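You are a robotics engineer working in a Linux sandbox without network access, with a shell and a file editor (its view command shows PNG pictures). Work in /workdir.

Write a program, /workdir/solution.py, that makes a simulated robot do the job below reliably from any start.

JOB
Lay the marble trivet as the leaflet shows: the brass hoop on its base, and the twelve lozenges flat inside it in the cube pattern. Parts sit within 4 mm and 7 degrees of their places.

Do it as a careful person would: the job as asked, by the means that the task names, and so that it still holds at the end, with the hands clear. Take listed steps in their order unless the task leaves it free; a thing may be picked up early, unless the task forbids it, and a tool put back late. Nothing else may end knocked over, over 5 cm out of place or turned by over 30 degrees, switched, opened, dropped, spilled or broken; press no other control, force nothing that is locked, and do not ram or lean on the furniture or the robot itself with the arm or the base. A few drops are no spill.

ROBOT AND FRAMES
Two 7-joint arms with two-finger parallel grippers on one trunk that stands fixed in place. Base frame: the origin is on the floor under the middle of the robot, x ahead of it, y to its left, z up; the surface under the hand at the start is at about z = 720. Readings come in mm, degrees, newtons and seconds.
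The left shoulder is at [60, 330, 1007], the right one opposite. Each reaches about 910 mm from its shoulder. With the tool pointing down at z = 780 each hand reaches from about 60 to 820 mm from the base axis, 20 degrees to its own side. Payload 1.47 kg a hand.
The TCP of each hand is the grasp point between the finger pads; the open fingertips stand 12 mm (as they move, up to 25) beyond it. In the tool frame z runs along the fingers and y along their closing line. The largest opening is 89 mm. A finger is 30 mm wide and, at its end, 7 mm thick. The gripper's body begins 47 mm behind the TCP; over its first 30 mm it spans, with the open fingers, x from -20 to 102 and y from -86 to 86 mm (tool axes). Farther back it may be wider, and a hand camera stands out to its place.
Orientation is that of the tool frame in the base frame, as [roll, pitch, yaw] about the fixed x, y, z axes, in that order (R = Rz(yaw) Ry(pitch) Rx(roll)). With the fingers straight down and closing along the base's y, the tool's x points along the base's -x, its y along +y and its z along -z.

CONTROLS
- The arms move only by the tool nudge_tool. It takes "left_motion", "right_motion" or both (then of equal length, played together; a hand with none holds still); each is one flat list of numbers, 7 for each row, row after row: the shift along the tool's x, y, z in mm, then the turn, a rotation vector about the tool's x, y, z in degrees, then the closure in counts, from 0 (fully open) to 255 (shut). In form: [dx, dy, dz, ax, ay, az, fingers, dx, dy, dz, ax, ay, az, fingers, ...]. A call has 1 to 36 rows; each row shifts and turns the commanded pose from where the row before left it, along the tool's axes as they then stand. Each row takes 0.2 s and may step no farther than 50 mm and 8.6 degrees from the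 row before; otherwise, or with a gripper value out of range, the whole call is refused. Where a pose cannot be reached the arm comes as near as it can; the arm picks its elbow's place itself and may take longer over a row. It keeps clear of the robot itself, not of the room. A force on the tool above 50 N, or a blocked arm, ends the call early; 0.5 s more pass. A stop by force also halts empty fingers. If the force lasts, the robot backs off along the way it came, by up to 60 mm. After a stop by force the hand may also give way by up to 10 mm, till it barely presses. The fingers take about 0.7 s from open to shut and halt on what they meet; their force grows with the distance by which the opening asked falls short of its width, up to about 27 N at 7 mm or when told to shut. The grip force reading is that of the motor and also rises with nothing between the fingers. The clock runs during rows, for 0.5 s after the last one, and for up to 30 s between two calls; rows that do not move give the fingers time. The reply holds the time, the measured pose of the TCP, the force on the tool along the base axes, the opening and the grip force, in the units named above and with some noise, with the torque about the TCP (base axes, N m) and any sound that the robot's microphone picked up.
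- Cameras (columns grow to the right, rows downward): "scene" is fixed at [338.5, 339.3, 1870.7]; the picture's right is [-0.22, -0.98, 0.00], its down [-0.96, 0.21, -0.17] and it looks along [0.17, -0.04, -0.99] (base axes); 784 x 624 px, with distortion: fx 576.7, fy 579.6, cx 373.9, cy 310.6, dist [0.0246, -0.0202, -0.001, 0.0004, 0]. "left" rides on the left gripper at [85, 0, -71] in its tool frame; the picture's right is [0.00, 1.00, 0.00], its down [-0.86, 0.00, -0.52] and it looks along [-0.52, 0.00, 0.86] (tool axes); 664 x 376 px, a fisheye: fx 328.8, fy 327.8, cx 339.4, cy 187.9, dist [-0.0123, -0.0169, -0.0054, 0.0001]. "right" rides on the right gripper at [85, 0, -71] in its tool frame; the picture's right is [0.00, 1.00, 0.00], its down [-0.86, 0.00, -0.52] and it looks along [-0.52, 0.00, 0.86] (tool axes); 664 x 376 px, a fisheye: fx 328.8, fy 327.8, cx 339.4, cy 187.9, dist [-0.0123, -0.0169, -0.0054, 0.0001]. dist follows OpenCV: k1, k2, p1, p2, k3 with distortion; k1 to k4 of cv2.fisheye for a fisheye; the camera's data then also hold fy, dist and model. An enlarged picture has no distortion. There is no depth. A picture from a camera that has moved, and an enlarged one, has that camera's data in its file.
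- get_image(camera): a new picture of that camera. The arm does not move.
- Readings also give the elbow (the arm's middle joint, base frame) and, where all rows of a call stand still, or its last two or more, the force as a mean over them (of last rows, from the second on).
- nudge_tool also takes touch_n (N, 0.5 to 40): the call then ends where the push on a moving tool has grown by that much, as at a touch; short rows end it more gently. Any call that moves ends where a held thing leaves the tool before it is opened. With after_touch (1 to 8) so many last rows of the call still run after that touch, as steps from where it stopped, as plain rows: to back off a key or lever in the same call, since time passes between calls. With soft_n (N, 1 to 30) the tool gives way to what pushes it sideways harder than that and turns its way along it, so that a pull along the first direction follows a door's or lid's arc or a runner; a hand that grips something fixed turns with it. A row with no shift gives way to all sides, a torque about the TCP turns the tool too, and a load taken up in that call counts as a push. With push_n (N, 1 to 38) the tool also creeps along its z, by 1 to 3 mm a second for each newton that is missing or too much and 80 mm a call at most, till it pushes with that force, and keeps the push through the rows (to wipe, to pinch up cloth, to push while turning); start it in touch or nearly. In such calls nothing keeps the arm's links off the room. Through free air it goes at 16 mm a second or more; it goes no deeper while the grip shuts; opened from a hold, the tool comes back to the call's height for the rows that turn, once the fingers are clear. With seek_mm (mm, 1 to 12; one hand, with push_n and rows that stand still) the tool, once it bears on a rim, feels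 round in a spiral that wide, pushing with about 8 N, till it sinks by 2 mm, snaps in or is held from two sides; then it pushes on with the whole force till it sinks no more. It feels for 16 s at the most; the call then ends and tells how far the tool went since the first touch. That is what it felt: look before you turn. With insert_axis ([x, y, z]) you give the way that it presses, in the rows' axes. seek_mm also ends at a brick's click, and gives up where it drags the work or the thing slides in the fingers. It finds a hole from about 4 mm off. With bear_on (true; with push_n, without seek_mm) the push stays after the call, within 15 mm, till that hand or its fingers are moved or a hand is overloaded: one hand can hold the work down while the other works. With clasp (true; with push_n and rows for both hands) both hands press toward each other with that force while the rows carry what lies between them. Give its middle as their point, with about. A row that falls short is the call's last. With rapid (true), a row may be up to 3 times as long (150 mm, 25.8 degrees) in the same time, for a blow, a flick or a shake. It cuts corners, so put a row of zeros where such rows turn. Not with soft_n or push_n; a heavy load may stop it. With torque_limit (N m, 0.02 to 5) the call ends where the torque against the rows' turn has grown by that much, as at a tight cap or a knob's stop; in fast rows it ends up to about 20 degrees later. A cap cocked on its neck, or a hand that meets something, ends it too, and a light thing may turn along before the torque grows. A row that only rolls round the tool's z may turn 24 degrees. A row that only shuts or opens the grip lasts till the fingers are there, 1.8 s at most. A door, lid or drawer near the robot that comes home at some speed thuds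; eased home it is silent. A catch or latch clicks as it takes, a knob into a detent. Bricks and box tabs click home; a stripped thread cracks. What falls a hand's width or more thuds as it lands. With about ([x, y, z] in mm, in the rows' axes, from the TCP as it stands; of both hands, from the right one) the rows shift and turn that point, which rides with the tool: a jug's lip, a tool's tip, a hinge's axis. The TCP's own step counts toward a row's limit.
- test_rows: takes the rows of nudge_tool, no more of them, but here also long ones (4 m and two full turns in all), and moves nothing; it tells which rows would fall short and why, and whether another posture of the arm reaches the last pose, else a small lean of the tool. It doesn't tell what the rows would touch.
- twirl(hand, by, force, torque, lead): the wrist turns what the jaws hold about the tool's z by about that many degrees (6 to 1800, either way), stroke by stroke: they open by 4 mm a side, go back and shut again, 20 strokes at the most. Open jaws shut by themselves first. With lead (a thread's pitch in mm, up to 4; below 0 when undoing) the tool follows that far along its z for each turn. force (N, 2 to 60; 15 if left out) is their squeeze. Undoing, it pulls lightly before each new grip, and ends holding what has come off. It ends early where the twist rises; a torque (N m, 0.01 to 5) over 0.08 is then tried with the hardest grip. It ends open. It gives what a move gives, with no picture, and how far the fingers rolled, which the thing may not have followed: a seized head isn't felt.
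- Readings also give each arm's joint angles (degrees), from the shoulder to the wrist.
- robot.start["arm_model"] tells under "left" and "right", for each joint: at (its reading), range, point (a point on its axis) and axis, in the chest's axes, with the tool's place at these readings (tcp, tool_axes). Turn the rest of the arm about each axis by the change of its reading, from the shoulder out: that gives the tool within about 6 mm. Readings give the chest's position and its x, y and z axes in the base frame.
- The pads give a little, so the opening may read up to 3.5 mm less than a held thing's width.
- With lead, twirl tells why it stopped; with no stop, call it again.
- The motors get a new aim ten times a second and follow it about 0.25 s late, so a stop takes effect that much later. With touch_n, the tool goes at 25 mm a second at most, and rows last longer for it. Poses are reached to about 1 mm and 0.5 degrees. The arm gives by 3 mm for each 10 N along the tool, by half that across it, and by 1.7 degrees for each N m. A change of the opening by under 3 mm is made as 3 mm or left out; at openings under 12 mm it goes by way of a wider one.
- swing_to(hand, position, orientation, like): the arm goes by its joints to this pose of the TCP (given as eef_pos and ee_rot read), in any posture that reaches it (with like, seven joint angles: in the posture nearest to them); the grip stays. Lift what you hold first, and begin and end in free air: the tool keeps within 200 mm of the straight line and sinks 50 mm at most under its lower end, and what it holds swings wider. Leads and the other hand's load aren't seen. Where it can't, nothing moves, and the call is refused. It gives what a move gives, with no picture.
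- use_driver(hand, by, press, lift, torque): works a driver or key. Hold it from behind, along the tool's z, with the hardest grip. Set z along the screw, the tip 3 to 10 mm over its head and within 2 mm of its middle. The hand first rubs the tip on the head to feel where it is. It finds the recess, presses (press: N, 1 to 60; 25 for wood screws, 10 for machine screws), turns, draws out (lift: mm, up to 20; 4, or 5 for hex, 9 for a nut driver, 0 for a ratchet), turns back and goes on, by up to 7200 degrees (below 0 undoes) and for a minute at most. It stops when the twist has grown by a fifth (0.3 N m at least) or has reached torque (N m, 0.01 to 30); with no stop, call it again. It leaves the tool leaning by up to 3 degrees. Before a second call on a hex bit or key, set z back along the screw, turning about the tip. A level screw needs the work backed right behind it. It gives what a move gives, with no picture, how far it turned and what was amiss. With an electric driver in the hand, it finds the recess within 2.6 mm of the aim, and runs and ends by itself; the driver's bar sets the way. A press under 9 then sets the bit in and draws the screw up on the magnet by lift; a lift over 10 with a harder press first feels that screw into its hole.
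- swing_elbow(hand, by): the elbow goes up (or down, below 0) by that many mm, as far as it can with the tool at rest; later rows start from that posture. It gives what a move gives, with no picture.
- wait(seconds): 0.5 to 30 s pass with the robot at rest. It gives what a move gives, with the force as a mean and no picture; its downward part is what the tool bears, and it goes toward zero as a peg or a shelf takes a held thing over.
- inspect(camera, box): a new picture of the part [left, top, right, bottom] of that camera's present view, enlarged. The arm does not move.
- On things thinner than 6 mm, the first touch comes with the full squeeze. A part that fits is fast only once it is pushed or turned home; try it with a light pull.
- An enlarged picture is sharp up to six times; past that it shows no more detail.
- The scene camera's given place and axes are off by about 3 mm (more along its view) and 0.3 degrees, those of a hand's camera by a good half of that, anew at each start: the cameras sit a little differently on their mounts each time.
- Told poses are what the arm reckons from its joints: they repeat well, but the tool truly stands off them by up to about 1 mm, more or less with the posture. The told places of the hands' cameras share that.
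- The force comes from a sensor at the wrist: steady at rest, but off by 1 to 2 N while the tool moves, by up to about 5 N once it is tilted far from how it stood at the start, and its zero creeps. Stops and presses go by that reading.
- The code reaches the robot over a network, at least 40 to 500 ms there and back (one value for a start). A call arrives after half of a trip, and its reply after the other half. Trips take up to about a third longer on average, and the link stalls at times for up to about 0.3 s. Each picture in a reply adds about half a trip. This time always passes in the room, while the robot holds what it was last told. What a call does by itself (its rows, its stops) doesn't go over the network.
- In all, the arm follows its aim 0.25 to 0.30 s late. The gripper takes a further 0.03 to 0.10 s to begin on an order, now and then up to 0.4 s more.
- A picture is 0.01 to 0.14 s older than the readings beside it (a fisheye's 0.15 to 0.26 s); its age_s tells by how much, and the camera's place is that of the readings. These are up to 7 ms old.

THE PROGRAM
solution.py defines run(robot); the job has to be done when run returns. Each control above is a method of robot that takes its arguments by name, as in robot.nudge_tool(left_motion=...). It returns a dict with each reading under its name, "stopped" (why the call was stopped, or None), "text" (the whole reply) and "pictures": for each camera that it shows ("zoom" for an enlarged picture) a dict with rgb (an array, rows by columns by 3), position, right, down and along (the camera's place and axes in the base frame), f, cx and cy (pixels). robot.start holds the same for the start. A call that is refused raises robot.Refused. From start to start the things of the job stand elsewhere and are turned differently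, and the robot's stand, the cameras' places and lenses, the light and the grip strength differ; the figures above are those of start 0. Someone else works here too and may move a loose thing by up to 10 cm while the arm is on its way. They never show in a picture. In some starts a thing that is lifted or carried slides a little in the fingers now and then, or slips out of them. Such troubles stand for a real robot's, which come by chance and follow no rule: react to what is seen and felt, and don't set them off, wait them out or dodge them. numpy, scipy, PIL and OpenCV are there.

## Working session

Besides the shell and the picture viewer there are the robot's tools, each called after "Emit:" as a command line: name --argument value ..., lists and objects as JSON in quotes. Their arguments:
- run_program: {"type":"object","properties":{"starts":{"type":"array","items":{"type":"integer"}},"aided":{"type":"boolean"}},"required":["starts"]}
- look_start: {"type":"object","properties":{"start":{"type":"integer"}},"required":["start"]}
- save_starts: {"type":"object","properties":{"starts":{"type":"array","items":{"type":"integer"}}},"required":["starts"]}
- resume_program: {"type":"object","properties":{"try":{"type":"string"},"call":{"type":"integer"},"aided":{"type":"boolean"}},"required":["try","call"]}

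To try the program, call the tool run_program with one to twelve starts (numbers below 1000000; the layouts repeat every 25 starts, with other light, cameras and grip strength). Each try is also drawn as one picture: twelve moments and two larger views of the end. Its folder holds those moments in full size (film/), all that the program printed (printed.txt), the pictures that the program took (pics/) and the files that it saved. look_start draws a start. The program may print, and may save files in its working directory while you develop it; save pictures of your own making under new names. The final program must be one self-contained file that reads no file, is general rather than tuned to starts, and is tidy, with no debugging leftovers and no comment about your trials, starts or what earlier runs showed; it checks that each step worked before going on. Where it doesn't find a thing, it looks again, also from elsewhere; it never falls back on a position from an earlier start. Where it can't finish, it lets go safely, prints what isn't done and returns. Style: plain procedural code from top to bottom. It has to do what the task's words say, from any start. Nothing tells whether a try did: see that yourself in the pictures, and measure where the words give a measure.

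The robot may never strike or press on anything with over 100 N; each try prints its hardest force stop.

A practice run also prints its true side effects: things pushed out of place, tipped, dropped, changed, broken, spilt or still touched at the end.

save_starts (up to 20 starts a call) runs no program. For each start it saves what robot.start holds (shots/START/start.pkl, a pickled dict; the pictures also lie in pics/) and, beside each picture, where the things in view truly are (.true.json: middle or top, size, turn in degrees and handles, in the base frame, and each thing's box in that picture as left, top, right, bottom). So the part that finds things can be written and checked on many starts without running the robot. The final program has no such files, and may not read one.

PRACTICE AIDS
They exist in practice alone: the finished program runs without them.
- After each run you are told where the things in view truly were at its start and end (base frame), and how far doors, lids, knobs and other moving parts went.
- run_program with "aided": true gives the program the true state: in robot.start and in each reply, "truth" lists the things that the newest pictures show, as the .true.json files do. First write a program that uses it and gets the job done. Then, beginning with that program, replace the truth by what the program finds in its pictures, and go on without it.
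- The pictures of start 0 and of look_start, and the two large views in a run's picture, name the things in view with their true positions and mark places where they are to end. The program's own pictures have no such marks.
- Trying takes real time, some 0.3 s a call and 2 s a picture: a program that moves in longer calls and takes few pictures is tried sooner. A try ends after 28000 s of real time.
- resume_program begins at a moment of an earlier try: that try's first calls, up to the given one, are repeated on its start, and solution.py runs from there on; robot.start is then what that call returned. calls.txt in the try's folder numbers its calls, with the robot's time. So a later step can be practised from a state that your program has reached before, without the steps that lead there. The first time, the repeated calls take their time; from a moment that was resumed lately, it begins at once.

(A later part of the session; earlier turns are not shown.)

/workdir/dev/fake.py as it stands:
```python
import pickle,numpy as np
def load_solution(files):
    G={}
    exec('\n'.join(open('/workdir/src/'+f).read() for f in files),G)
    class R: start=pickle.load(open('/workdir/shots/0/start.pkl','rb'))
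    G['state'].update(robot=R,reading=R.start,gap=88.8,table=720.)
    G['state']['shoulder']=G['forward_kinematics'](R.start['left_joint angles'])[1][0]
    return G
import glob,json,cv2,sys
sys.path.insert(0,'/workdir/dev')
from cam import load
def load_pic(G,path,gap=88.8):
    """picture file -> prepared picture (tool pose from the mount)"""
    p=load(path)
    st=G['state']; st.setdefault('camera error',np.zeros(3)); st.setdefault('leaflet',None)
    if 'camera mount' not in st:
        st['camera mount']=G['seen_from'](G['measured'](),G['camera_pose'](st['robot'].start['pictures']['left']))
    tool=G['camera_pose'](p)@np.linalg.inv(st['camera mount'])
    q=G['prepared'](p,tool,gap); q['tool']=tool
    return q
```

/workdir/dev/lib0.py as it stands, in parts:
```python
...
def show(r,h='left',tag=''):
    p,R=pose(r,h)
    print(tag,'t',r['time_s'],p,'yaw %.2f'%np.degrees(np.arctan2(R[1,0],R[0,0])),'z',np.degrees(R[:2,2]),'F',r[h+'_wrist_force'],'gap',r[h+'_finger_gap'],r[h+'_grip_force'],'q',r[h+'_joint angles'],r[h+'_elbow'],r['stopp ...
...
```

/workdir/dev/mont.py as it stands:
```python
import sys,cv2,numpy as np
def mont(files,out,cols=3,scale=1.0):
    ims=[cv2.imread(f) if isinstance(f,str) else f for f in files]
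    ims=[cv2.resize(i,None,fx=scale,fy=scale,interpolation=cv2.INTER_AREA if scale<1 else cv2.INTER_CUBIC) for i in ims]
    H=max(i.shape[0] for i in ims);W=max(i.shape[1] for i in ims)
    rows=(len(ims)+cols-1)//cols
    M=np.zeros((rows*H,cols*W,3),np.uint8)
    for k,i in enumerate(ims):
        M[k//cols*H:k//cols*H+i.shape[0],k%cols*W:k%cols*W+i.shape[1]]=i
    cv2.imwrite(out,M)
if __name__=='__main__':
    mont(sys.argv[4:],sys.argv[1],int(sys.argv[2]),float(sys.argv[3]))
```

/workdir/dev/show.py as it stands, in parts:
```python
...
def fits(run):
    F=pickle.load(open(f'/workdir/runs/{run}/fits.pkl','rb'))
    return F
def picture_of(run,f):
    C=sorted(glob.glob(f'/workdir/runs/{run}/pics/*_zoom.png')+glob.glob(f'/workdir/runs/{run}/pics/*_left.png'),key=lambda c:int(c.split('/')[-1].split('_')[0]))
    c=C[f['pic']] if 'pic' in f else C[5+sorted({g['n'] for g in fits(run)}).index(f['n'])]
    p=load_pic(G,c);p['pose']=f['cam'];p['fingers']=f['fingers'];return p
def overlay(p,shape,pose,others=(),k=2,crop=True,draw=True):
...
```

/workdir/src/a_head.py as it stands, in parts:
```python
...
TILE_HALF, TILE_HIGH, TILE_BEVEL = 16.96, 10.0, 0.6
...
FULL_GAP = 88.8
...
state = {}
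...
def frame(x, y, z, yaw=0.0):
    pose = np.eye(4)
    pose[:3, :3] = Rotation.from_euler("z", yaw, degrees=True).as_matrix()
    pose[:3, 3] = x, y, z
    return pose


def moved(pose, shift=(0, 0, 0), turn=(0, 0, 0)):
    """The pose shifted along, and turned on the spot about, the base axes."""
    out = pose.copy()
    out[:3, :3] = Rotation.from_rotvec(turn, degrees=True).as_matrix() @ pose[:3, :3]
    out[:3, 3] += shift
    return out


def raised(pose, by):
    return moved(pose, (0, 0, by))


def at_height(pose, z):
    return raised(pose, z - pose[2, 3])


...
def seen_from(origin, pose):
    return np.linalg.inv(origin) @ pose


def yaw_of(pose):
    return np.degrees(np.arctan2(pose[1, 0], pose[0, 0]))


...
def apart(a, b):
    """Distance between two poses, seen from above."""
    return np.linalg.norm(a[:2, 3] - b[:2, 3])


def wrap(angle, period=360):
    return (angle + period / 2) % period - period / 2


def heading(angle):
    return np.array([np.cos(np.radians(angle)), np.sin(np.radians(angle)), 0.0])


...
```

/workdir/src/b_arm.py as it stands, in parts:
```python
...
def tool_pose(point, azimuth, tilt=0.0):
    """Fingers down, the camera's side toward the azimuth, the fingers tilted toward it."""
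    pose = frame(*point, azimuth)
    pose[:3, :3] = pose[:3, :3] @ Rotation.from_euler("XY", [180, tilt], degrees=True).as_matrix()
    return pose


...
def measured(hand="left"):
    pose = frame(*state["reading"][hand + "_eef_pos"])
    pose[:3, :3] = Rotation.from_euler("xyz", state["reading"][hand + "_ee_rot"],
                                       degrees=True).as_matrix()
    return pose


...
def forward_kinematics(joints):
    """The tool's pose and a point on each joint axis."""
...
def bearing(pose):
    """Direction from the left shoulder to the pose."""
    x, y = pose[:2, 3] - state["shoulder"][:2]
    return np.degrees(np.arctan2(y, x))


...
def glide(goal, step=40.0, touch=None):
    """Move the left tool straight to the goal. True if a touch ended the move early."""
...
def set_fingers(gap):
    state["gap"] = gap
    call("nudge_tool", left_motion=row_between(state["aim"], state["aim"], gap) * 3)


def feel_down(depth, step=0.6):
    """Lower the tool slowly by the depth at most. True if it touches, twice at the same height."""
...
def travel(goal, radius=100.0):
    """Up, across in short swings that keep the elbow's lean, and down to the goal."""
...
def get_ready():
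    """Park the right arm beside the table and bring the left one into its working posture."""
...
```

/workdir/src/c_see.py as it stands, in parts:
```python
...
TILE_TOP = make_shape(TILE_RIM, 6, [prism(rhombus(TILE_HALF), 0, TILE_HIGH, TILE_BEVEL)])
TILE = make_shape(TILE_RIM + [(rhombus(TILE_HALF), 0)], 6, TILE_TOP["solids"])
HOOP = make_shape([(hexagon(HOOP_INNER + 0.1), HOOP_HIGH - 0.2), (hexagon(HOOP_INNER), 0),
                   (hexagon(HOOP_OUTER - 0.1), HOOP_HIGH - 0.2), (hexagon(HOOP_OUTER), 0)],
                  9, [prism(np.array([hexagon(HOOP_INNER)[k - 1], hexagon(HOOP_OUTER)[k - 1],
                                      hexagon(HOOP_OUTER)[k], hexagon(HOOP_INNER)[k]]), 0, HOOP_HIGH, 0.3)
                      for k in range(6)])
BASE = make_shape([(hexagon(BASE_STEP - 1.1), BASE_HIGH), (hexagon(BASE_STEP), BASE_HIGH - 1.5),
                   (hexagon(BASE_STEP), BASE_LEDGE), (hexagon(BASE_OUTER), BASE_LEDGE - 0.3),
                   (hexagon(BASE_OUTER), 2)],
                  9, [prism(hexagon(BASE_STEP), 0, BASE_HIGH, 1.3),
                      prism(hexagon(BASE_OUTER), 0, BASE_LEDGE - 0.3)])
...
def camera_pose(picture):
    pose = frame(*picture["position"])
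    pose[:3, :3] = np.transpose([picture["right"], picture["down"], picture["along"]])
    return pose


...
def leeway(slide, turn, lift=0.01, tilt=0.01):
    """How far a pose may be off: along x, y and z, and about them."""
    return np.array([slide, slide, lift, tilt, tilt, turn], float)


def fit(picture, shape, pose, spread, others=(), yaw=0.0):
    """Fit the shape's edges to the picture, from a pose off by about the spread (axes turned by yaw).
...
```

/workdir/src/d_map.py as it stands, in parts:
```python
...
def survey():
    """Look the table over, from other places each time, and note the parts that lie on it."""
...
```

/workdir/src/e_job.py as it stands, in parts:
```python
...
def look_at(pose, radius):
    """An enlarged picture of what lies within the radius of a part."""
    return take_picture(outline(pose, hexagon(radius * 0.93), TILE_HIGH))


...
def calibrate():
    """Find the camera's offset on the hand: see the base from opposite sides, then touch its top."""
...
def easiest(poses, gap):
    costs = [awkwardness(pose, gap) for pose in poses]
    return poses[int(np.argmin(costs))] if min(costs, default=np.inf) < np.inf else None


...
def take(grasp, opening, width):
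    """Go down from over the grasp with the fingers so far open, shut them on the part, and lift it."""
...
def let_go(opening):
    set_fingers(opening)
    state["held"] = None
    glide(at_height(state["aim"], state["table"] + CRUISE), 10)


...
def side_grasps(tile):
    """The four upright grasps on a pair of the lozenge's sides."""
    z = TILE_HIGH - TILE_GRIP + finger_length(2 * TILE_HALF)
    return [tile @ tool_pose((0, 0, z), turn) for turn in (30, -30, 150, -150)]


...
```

```bash
cd /workdir; grep -v "settle aim\|feel_down aim\|>> " runs/015_start17/log.txt | cut -c1-175 | sed -n '12,75p'; echo; grep  "take_tile TILE" runs/015_start3/log.txt | cut -c1-175
```

```text
[51 p8 76s] settled in 1 [-0.13 -0.68 -0.42] [ 0.09  0.18 -0.28]
[53 p9 77s] fit measure_held HOOP (605.30 328.92 739.21 yaw -30.00 tilt 4.98) d [ 1.21 -0.42 -2.28] [-1.03 -5.    0.52] share 0.85
[53 p9 77s] fit lay_hoop BASE (604.59 330.22 720.30 yaw 29.80 tilt 0.00) d [0.44 0.13 0.  ] [-0.   -0.   -0.17] share 0.74
[58 p9 81s] settled in 5 [ 0.03 -0.06 -0.13] [-0.01  0.35 -0.26]
[59 p9 83s] STOP nudge_tool stopped in row 7 (left hand): the force on the tool changed by as much as was asked; the commanded pose now li [0.1, -0.1, -1.5]
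[60 p9 85s] STOP nudge_tool stopped in row 4 (left hand): the force on the tool changed by as much as was asked; the commanded pose now li [0.0, 0.2, -1.3]
[66 p10 92s] fit lay_hoop HOOP (604.52 330.51 728.13 yaw -30.16 tilt 0.17) d [-0.07  0.29  0.83] [0.16 0.08 0.04] share 0.90
[72 p11 99s] fit take_tile TILE (737.82 165.92 720.07 yaw -3.42 tilt 0.00) d [-2.18 -2.08  0.07] [-0.    0.   -3.42] share 0.58
[74 p11 102s] settled in 0 [0.4  0.29 0.01] [-0.13  0.04  0.21]
[76 p11 105s] << take (34.1, '(741.40 167.80 748.80 yaw 26.80 tilt 9.90)')
[81 p11 112s] STOP nudge_tool stopped in row 9 (left hand): the force on the tool changed by as much as was asked; the commanded pose now li [0.3, -0.1, 0.6]
[82 p11 114s] STOP nudge_tool stopped in row 3 (left hand): the force on the tool changed by as much as was asked; the commanded pose now li [-0.3, 0.0, 1.1]
[93 p12 128s] fit take_tile TILE (694.06 549.52 720.05 yaw 99.19 tilt 0.00) d [ 0.06 -2.48  0.05] [-0.    0.   -0.81] share 0.62
[95 p12 131s] settled in 0 [-0.46 -0.32 -0.24] [-0.03 -0.1   0.21]
[97 p12 134s] << take (34.1, '(693.60 549.20 750.00 yaw 69.40 tilt 0.20)')
[102 p13 140s] fit measure_held TILE (604.08 390.73 754.79 yaw -0.15 tilt 0.53) d [-0.27 -0.16  0.24] [ 0.01  0.58 -0.25] share 0.76
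[102 p13 140s] fit measure_held TILE (603.87 390.88 754.54 yaw 0.02 tilt 0.93) d [-0.53 -0.14 -0.01] [-0.    1.01 -0.09] share 0.77
[102 p13 140s] fit measure_trivet TRIV (604.44 330.79 727.29 yaw -90.09 tilt 0.00) d [-0.09  0.28 -0.  ] [ 0.   -0.    0.07] share 0.77
[103 p13 141s] settled in 1 [ 0.21  0.02 -0.4 ] [-0.31  0.04 -0.07]
[105 p14 142s] fit measure_held TILE (604.67 390.95 746.06 yaw 0.03 tilt 0.36) d [-0.05  0.2   0.06] [0.02 0.36 0.18] share 0.79
[105 p14 142s] fit measure_held TILE (604.60 391.00 745.97 yaw 0.08 tilt 0.48) d [-0.14  0.2  -0.03] [0.01 0.51 0.24] share 0.79
[105 p14 142s] fit measure_trivet TRIV (604.39 330.71 727.29 yaw -89.88 tilt 0.00) d [-0.05 -0.08 -0.  ] [-0.  -0.   0.2] share 0.88
[114 p14 150s] settled in 9 [ 0.28 -0.21  0.17] [ 0.12 -0.25 -0.08]
[119 p15 156s] fit measure_trivet TRIV (604.26 330.70 727.30 yaw -90.36 tilt 0.00) d [-0.13 -0.01  0.  ] [ 0.    0.   -0.47] share 0.46
[119 p15 156s] fit check_tile TOP (604.68 389.52 733.04 yaw 1.81 tilt 0.35) d [ 0.04 -1.17  0.75] [0.29 0.2  2.16] share 0.66
[119 p15 156s] fit check_tile TOP (604.26 389.74 732.30 yaw 1.58 tilt 0.00) d [-0.38 -0.96  0.  ] [0.   0.   1.94] share 0.54
[119 p15 156s] << check_tile [array([ 0.96, -0.37,  1.94])]
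[126 p16 164s] fit take_tile TILE (665.52 89.94 720.33 yaw -42.88 tilt 0.00) d [ 0.52 -0.06  0.04] [-0.    0.    0.56] share 0.56
[128 p16 167s] settled in 0 [-0.42 -0.24 -0.52] [-0.04 -0.2  -0.02]
[130 p16 170s] << take (34.1, '(665.10 89.70 750.10 yaw -12.90 tilt 0.20)')
[132 p16 172s] STOP swing_to stopped (left hand): the held thing left the tool; the commanded pose is now the measured one [0.0, -0.1, 0.5]
[132 p16 172s] SETBACK in insert_tile stopped (left hand): the held thing left the tool; the commanded pose is now the measured one
[132 p16 172s] SETBACK in lay_tile stopped (left hand): the held thing left the tool; the commanded pose is now the measured one
[151 p20 194s] << survey ('(798.00 280.00 720.29 yaw 0.00 tilt 0.00)', '(604.25 330.57 720.29 yaw 29.98 tilt 0.00)', '(606.00 330.00 720.29 yaw 32.00 tilt 0.00)', [('g', 382, 
[159 p21 206s] fit take_tile TILE (447.60 72.16 720.38 yaw 77.11 tilt 0.00) d [-0.4   0.16  0.09] [-0.    0.   -2.89] share 0.61
[163 p21 212s] settled in 2 [-0.3  -0.46 -0.07] [ 0.07  0.21 -0.31]
[165 p21 215s] << take (33.7, '(447.40 71.70 750.50 yaw 46.80 tilt 0.22)')
[169 p22 220s] fit measure_held TILE (603.86 270.30 754.70 yaw -0.24 tilt 0.39) d [ 0.26 -0.23  0.02] [0.01 0.39 0.06] share 0.73
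[169 p22 220s] fit measure_held TILE (603.72 270.39 754.54 yaw -0.12 tilt 0.68) d [ 0.1  -0.22 -0.14] [0.   0.68 0.18] share 0.73
[169 p22 220s] fit measure_trivet TRIV (604.43 330.94 727.30 yaw -90.27 tilt 0.01) d [0.16 0.24 0.01] [0.01 0.   0.09] share 0.77
[170 p22 221s] settled in 1 [ 0.29  0.26 -0.18] [-0.05 -0.1   0.13]
[172 p23 222s] fit measure_held TILE (604.50 271.28 746.00 yaw -0.05 tilt 0.21) d [-0.11  0.36 -0.21] [-0.03  0.3   0.19] share 0.78
[172 p23 222s] fit measure_held TILE (604.35 271.39 745.80 yaw 0.07 tilt 0.46) d [-0.3   0.38 -0.41] [-0.06  0.56  0.31] share 0.79
[172 p23 222s] fit measure_trivet TRIV (604.10 330.80 727.30 yaw -90.14 tilt 0.01) d [-0.32 -0.15 -0.  ] [ 0.   -0.    0.13] share 0.93
[173 p23 223s] settled in 1 [ 0.2  -0.19 -0.19] [0.16 0.12 0.09]
[178 p24 229s] fit measure_trivet TRIV (604.24 330.63 727.30 yaw -89.91 tilt 0.01) d [ 0.14 -0.16  0.  ] [-0.    0.    0.23] share 0.64
[178 p24 229s] fit check_tile TOP (605.30 269.79 733.51 yaw -0.17 tilt 2.40) d [ 0.96 -0.85  1.21] [ 2.03  1.27 -0.28] share 0.68
[178 p24 229s] fit check_tile TOP (604.25 270.22 732.30 yaw -0.25 tilt 0.01) d [-0.09 -0.41  0.  ] [ 0.    0.   -0.34] share 0.53
[178 p24 229s] << check_tile [array([ 0.41, -0.09, -0.34])]
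[184 p25 236s] fit take_tile TILE (344.27 -8.42 720.41 yaw 35.60 tilt 0.00) d [ 0.27 -0.42  0.12] [-0.   0.  -4.4] share 0.59
[190 p25 242s] settled in 4 [ 0.32  0.22 -0.1 ] [-0.31  0.07 -0.4 ]
[192 p25 246s] << take (34.1, '(344.60 -8.30 750.30 yaw 5.20 tilt 0.36)')
[198 p26 252s] fit measure_held TILE (638.83 330.97 754.98 yaw 0.06 tilt 0.37) d [-0.13 -0.13  0.17] [0.02 0.37 0.06] share 0.73
[198 p26 252s] fit measure_held TILE (638.70 331.06 754.82 yaw 0.17 tilt 0.63) d [-0.28 -0.12  0.01] [0.01 0.63 0.16] share 0.74
[198 p26 252s] fit measure_trivet TRIV (604.06 330.49 727.31 yaw -90.16 tilt 0.01) d [-0.18 -0.15  0.01] [-0.01  0.01 -0.25] share 0.68
[199 p26 253s] settled in 1 [-0.02 -0.73  0.37] [-0.05 -0.14  0.21]
[201 p27 254s] fit measure_held TILE (638.34 329.55 746.37 yaw 0.19 tilt 0.17) d [-0.14 -0.09 -0.21] [0.04 0.2  0.13] share 0.80
[201 p27 254s] fit measure_held TILE (638.25 329.61 746.25 yaw 0.25 tilt 0.31) d [-0.25 -0.08 -0.32] [0.02 0.35 0.19] share 0.80
[201 p27 254s] fit measure_trivet TRIV (604.02 330.64 727.32 yaw -90.35 tilt 0.02) d [-0.04  0.16  0.01] [ 0.01  0.   -0.19] share 0.72
[204 p27 257s] settled in 3 [-0.07  0.06 -0.25] [0.12 0.1  0.04]
[209 p28 263s] fit measure_trivet TRIV (604.05 330.77 727.33 yaw -90.23 tilt 0.03) d [0.03 0.13 0.01] [0.01 0.01 0.11] share 0.60
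[209 p28 263s] fit check_tile TOP (639.28 330.22 733.15 yaw -0.23 tilt 0.03) d [ 0.59 -0.41  0.83] [-0.04 -0.05 -0.  ] share 0.63
[209 p28 263s] fit check_tile TOP (638.78 330.53 732.31 yaw -0.25 tilt 0.04) d [ 0.09 -0.1   0.  ] [ 0.    0.   -0.02] share 0.55
[209 p28 263s] << check_tile [array([ 0.1 ,  0.09, -0.02])]

[68 p11 104s] fit take_tile TILE (467.30 279.07 720.04 yaw 152.45 tilt 0.00) d [ 1.3  -2.93  0.04] [-0.    0.    2.45] share 0.44
[93 p16 140s] fit take_tile TILE (468.03 278.41 720.46 yaw 152.02 tilt 0.00) d [ 2.03 -1.59  0.1 ] [-0.    0.    2.02] share 0.50
[116 p20 169s] fit take_tile TILE (348.27 264.91 720.45 yaw 2.94 tilt 0.00) d [ 0.27 -1.09  0.09] [-0.    0.    2.94] share 0.49
[143 p25 209s] fit take_tile TILE (348.11 264.83 720.46 yaw 2.92 tilt 0.00) d [ 0.11 -1.17  0.11] [-0.    0.    2.92] share 0.48
[170 p30 247s] fit take_tile TILE (347.94 265.06 720.42 yaw 3.19 tilt 0.00) d [-0.06 -0.94  0.07] [-0.    0.    3.19] share 0.44
```

```bash
cd /workdir; python3 - <<'E'
exec(open('dev/show.py').read())
ims=[]
for run in ('015_start3','015_start17'):
  F=[f for f in fits(run) if f['who']=='take_tile']
  ims+=[overlay(picture_of(run,f),TILE,f['out'][0],k=1.2) for f in F[:3]]
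mont(ims,'dev/a.png',3,1)
E
```

```text
(no output)
```

View /workdir/dev/a.png

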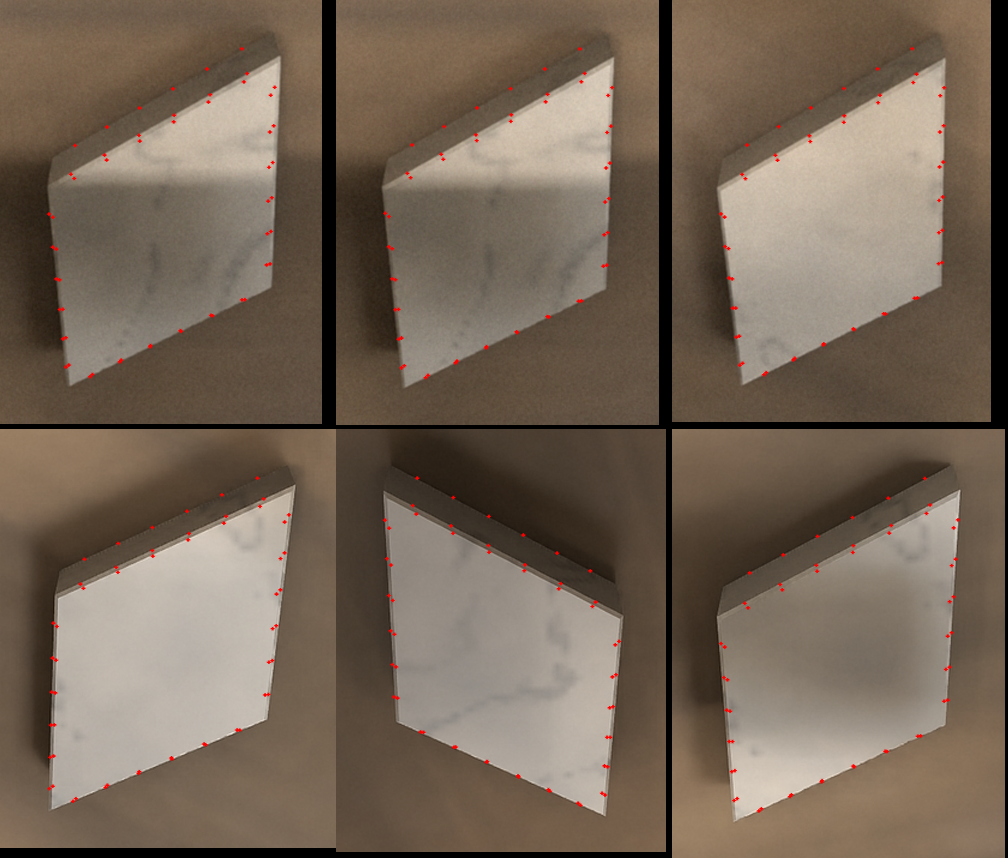

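```bash
cd /workdir; python3 - <<'E'
exec(open('dev/show.py').read())
for run in ('013_start3','015_start3','015_start17','014_start17'):
  out={}
  for f in fits(run):
    who=f['who']
    if who in('take_tile','take_hoop','lay_hoop','measure_trivet') or (who=='check_tile' and f['a'][0][2]<.1):
        p=picture_of(run,f);oth=f['a'][1] if len(f['a'])>1 and run!='013_start3' else ()
        if run=='013_start3' and who=='measure_trivet': continue
        sh={'TILE':TILE,'HOOP':HOOP,'BASE':BASE,'TOP':TILE_TOP}.get(f['name'],f['shape'])
        nom={'take_tile':720.25,'take_hoop':720.25,'measure_trivet':727.25,'check_tile':732.25}.get(who,720.25 if f['name']=='BASE' else 727.25)
        T0=f['out'][0];T0=frame(*T0[:2,3],nom+.5,yaw_of(T0))
        T,s=fit(p,sh,T0,leeway(1,1,1.5),oth)
        out.setdefault(who+' '+f['name'],[]).append(f"{T[2,3]-nom:.2f}/{s:.2f}")
  print(run)
  for k,v in out.items(): print('  ',k,*v)
E
```

```text
Traceback (most recent call last):
  File "<stdin>", line 6, in <module>
TypeError: 'int' object is not subscriptable
```

```bash
cd /workdir; cat > dev/t5.py <<'E'
exec(open('dev/show.py').read())
for run in sys.argv[1:]:
  out={}
  for f in fits(run):
    who=f['who']
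    if who in('take_tile','take_hoop','lay_hoop','measure_trivet') or (who=='check_tile' and f['a'][0][2]<.1):
        p=picture_of(run,f);oth=f['a'][1] if len(f['a'])>1 else ()
        sh={'TILE':TILE,'HOOP':HOOP,'BASE':BASE,'TOP':TILE_TOP}.get(f['name'],f['shape'])
        nom={'take_tile':720.25,'take_hoop':720.25,'measure_trivet':727.25,'check_tile':732.25}.get(who,720.25 if f['name']=='BASE' else 727.25)
        T0=f['out'][0];T0=frame(*T0[:2,3],nom+.5,yaw_of(T0))
        T,s=fit(p,sh,T0,leeway(1,1,1.5),oth)
        out.setdefault(who+' '+f['name'],[]).append(f"{T[2,3]-nom:.2f}/{s:.2f}")
  print(run)
  for k,v in out.items(): print('  ',k,*v)
E
python3 dev/t5.py 015_start3 015_start17
```

```text
015_start3
   take_hoop HOOP 0.46/0.83
   lay_hoop BASE -0.01/0.64 0.16/0.69
   lay_hoop HOOP 0.39/0.77
   take_tile TILE 1.24/0.59 1.01/0.59 1.14/0.59 1.21/0.60 1.35/0.59
   measure_trivet TRIV 0.21/0.84 0.34/0.81 0.62/0.62
   check_tile TOP 2.49/0.62
015_start17
   take_hoop HOOP 0.95/0.88
   lay_hoop BASE 0.45/0.78 0.32/0.75
   lay_hoop HOOP 0.84/0.90
   take_tile TILE 1.05/0.74 0.80/0.76 0.99/0.66 0.97/0.74 0.86/0.68
   measure_trivet TRIV 0.92/0.89 0.49/0.89 0.21/0.48 0.30/0.79 -0.04/0.93 0.19/0.64 0.45/0.71 0.30/0.75 0.25/0.61
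   check_tile TOP 1.05/0.66 3.37/0.67 0.88/0.63
```

```bash
cd /workdir; cat > dev/exp.py <<'E'


def run(robot):
    global TILE_GRIP
    state.update(robot=robot, reading=robot.start, gap=FULL_GAP, table=720.0, surveys=0, held=None,
                 leaflet=None, base=None, hoop=None, trivet=None, loose=[], laid=[], calibrated=False)
    state["shoulder"] = forward_kinematics(robot.start["left_joint angles"])[1][0]
    state["aim"] = measured()
    state["camera mount"] = seen_from(measured(), camera_pose(robot.start["pictures"]["left"]))
    state["camera error"] = np.zeros(3)
    get_ready(); survey(); calibrate()
    state["camera error"][2] += 0.8
    part = min([p for p in state["loose"] if p["colour"] == COL], key=lambda p: apart(p["pose"], frame(520, 150, 0)))
    tile = part["pose"]
    def see(tile, s):
        set_fingers(70)
        travel(at_height(easiest(side_grasps(tile), 48), 784))
        t, share = fit(look_at(tile, 50), TILE, frame(*tile[:2, 3], state["table"], yaw_of(tile)), leeway(s, s, lift=0.1))
        return t
    tile = see(tile, 4)
    for rep in range(4):
        for depth, drop, mode in [(4.3, 5, "fast"), (4.3, 5, "staged"), (3.0, 3.7, "fast"), (3.0, 3.7, "staged"), (3.0, 1.5, "fast")]:
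            TILE_GRIP = depth
            grasp = easiest(side_grasps(tile), 48)
            try:
                take(grasp, 48, 2 * TILE_HALF)
            except Setback as e:
                print("fail", depth, e); let_go(48); tile = see(tile, 4); continue
            g = seen_from(grasp, tile); g[[0, 2], 3] = seen_from(state["grasped at"], tile)[[0, 2], 3]
            glide(raised(grasp, drop), 10)
            want = measured() @ g; tool = measured()
            if mode == "staged":
                for gap in (31.5, 34.8, 38):
                    set_fingers(gap)
            let_go(48)
            tile = see(want, 2)
            d = frame(0, 0, 0, -yaw_of(tool))[:3, :3] @ (tile[:3, 3] - want[:3, 3])
            print(depth, drop, mode, d[:2].round(2), round(wrap(yaw_of(tile) - yaw_of(want), 180), 2))
    for tilt, press, way in [(0, 1.0, 30), (0, 2.0, -30), (45, 1.5, 60)]:
        az = bearing(tile)
        set_fingers(0)
        pose = tool_pose(tile[:3, 3] + [0, 0, TILE_HIGH + 6], az, tilt) @ frame(15 * (tilt > 0), 0, -25)
        travel(pose)
        print("touch", feel_down(9, 1), measured()[2, 3] - pose[2, 3])
        glide(raised(state["aim"], -press), 1); f0 = state["reading"]["left_wrist_force"]
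        glide(moved(state["aim"], -way * heading(az)), 5); f1 = state["reading"]["left_wrist_force"]
        glide(at_height(state["aim"], 784), 10)
        want = moved(tile, -way * heading(az))
        tile = see(want, 6)
        print("drag", tilt, press, way, f0, f1, (tile[:2, 3] - want[:2, 3]).round(1), round(yaw_of(tile) - yaw_of(want), 1))
COL = "black"
E
python3 - <<'E'
s=open('/workdir/dev/log.py').read()
open('/workdir/solution.py','w').write(''.join(open('/workdir/src/'+f).read() for f in ['a_head.py','b_arm.py','c_see.py','d_map.py','e_job.py'])+open('/workdir/dev/exp.py').read()+s)
E
python3 -m py_compile solution.py
```

```text
(no output)
```

Emit:
run_program --starts '[3,4]'

```text
start 3: the program crashed; ended at 56 s after 35 calls; force stops 0; side effects: none; picture: runs/016_start3/film.png
truly, at the start (base frame, mm): brass hoop middle [454.0, 556.0, 726.0], turned 141.0 degrees; marble lozenge middle [654.0, -105.0, 725.0], turned 178.0 degrees; marble lozenge middle [469.0, 279.0, 725.0], turned 152.0 degrees; marble lozenge middle [780.0, 30.0, 725.0], turned 97.0 degrees; marble lozenge middle [580.0, 136.0, 725.0], turned -121.0 degrees; marble lozenge middle [349.0, 265.0, 725.0], turned 3.0 degrees; marble lozenge middle [849.0, 656.0, 725.0], turned -110.0 degrees; marble lozenge middle [516.0, -32.0, 725.0], turned -76.0 degrees; marble lozenge middle [621.0, 505.0, 725.0], turned 168.0 degrees; marble lozenge middle [656.0, 145.0, 725.0], turned -83.0 degrees; marble lozenge middle [690.0, 618.0, 725.0], turned 56.0 degrees; marble lozenge middle [751.0, 337.0, 725.0], turned 80.0 degrees; marble lozenge middle [306.0, 86.0, 725.0], turned 130.0 degrees; trivet base middle [605.0, 330.0, 726.0], turned -90.0 degrees
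truly, at the end (base frame, mm): brass hoop middle [454.0, 556.0, 726.0], turned 141.0 degrees; marble lozenge middle [654.0, -105.0, 725.0], turned 178.0 degrees; marble lozenge middle [469.0, 279.0, 725.0], turned 152.0 degrees; marble lozenge middle [780.0, 30.0, 725.0], turned 97.0 degrees; marble lozenge middle [580.0, 136.0, 725.0], turned -121.0 degrees; marble lozenge middle [349.0, 265.0, 725.0], turned 3.0 degrees; marble lozenge middle [849.0, 656.0, 725.0], turned -110.0 degrees; marble lozenge middle [516.0, -32.0, 725.0], turned -76.0 degrees; marble lozenge middle [621.0, 505.0, 725.0], turned 168.0 degrees; marble lozenge middle [656.0, 145.0, 725.0], turned -83.0 degrees; marble lozenge middle [690.0, 618.0, 725.0], turned 56.0 degrees; marble lozenge middle [751.0, 337.0, 725.0], turned 80.0 degrees; marble lozenge middle [306.0, 86.0, 725.0], turned 130.0 degrees; trivet base middle [605.0, 330.0, 726.0], turned -90.0 degrees; leaflet middle [889.0, 310.0, 853.0], turned -90.0 degrees
Traceback (most recent call last):
  File "solution.py", line 1077, in run
    _run(robot)
    ~~~~^^^^^^^
  File "solution.py", line 985, in run
    tile = see(tile, 4)
  File "solution.py", line 982, in see
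    travel(at_height(easiest(side_grasps(tile), 48), 784))
           ~~~~~~~~~^^^^^^^^^^^^^^^^^^^^^^^^^^^^^^^^^^^^^
  File "solution.py", line 61, in at_height
    return raised(pose, z - pose[2, 3])
                            ~~~~^^^^^^
TypeError: 'NoneType' object is not subscriptable

start 4: the program ran to its end; ended at 541 s after 347 calls; force stops 0; side effects: none; picture: runs/016_start4/film.png
truly, at the start (base frame, mm): brass hoop middle [548.0, 639.0, 726.0], turned 161.0 degrees; marble lozenge middle [640.0, -106.0, 725.0], turned -169.0 degrees; marble lozenge middle [340.0, 317.0, 725.0], turned 111.0 degrees; marble lozenge middle [787.0, -25.0, 725.0], turned 167.0 degrees; marble lozenge middle [387.0, 85.0, 725.0], turned -52.0 degrees; marble lozenge middle [445.0, 335.0, 725.0], turned 99.0 degrees; marble lozenge middle [608.0, 490.0, 725.0], turned 80.0 degrees; marble lozenge middle [509.0, -38.0, 725.0], turned -77.0 degrees; marble lozenge middle [733.0, 330.0, 725.0], turned -21.0 degrees; marble lozenge middle [715.0, 56.0, 725.0], turned -105.0 degrees; marble lozenge middle [819.0, 670.0, 725.0], turned -170.0 degrees; marble lozenge middle [586.0, 184.0, 725.0], turned -34.0 degrees; marble lozenge middle [692.0, 163.0, 725.0], turned -63.0 degrees; trivet base middle [605.0, 330.0, 726.0], turned -90.0 degrees
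truly, at the end (base frame, mm): brass hoop middle [548.0, 639.0, 726.0], turned 161.0 degrees; marble lozenge middle [640.0, -106.0, 725.0], turned -169.0 degrees; marble lozenge middle [340.0, 317.0, 725.0], turned 111.0 degrees; marble lozenge middle [787.0, -25.0, 725.0], turned 167.0 degrees; marble lozenge middle [387.0, 85.0, 725.0], turned -52.0 degrees; marble lozenge middle [445.0, 335.0, 725.0], turned 99.0 degrees; marble lozenge middle [608.0, 490.0, 725.0], turned 80.0 degrees; marble lozenge middle [509.0, -38.0, 725.0], turned -77.0 degrees; marble lozenge middle [733.0, 330.0, 725.0], turned -21.0 degrees; marble lozenge middle [715.0, 56.0, 725.0], turned -105.0 degrees; marble lozenge middle [819.0, 670.0, 725.0], turned -170.0 degrees; marble lozenge middle [536.0, 193.0, 725.0], turned -37.0 degrees; marble lozenge middle [692.0, 163.0, 725.0], turned -63.0 degrees; trivet base middle [605.0, 330.0, 726.0], turned -90.0 degrees; leaflet middle [891.0, 298.0, 853.0], turned -92.0 degrees
4.3 5 fast [-0.28 -0.65] -1.26
4.3 5 staged [-0.54  0.14] -0.83
3.0 3.7 fast [ 0.25 -0.46] 0.33
3.0 3.7 staged [-0.39 -1.  ] -0.41
3.0 1.5 fast [ 0.21 -0.67] 0.02
4.3 5 fast [ 0.09 -0.32] -0.98
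4.3 5 staged [ 0.41 -1.2 ] 1.68
3.0 3.7 fast [0.88 0.23] 0.19
3.0 3.7 staged [-0.02 -0.46] -1.03
3.0 1.5 fast [0.15 0.16] 0.06
4.3 5 fast [0.02 0.03] -0.08
4.3 5 staged [0.31 0.14] -0.73
fail 3.0 stopped in row 3 (left hand): the held thing left the tool; the commanded pose is now the measured one
3.0 3.7 staged [-0.17 -0.26] -0.44
3.0 1.5 fast [ 0.02 -0.35] 0.2
4.3 5 fast [-0.06 -0.82] -0.09
4.3 5 staged [ 0.11 -0.02] -0.03
3.0 3.7 fast [-0.1  -0.49] 0.02
3.0 3.7 staged [0.2  0.13] -0.71
3.0 1.5 fast [-0.45 -0.41] -0.08
touch True -7.041767775378048
drag 0 1.0 30 [-0.6, 0.1, 2.1] [1.2, 0.2, 2.1] [10.8 -2.4] -0.1
touch True -6.800564757939583
drag 0 2.0 -30 [-1.9, 0.4, 4.2] [-2.0, 1.2, 4.7] [-6.9  2.2] -0.3
touch True -6.632103333654641
drag 45 1.5 60 [0.5, 0.1, 2.0] [0.5, -0.4, 5.6] [ 4.2 -1.4] 0.2
```

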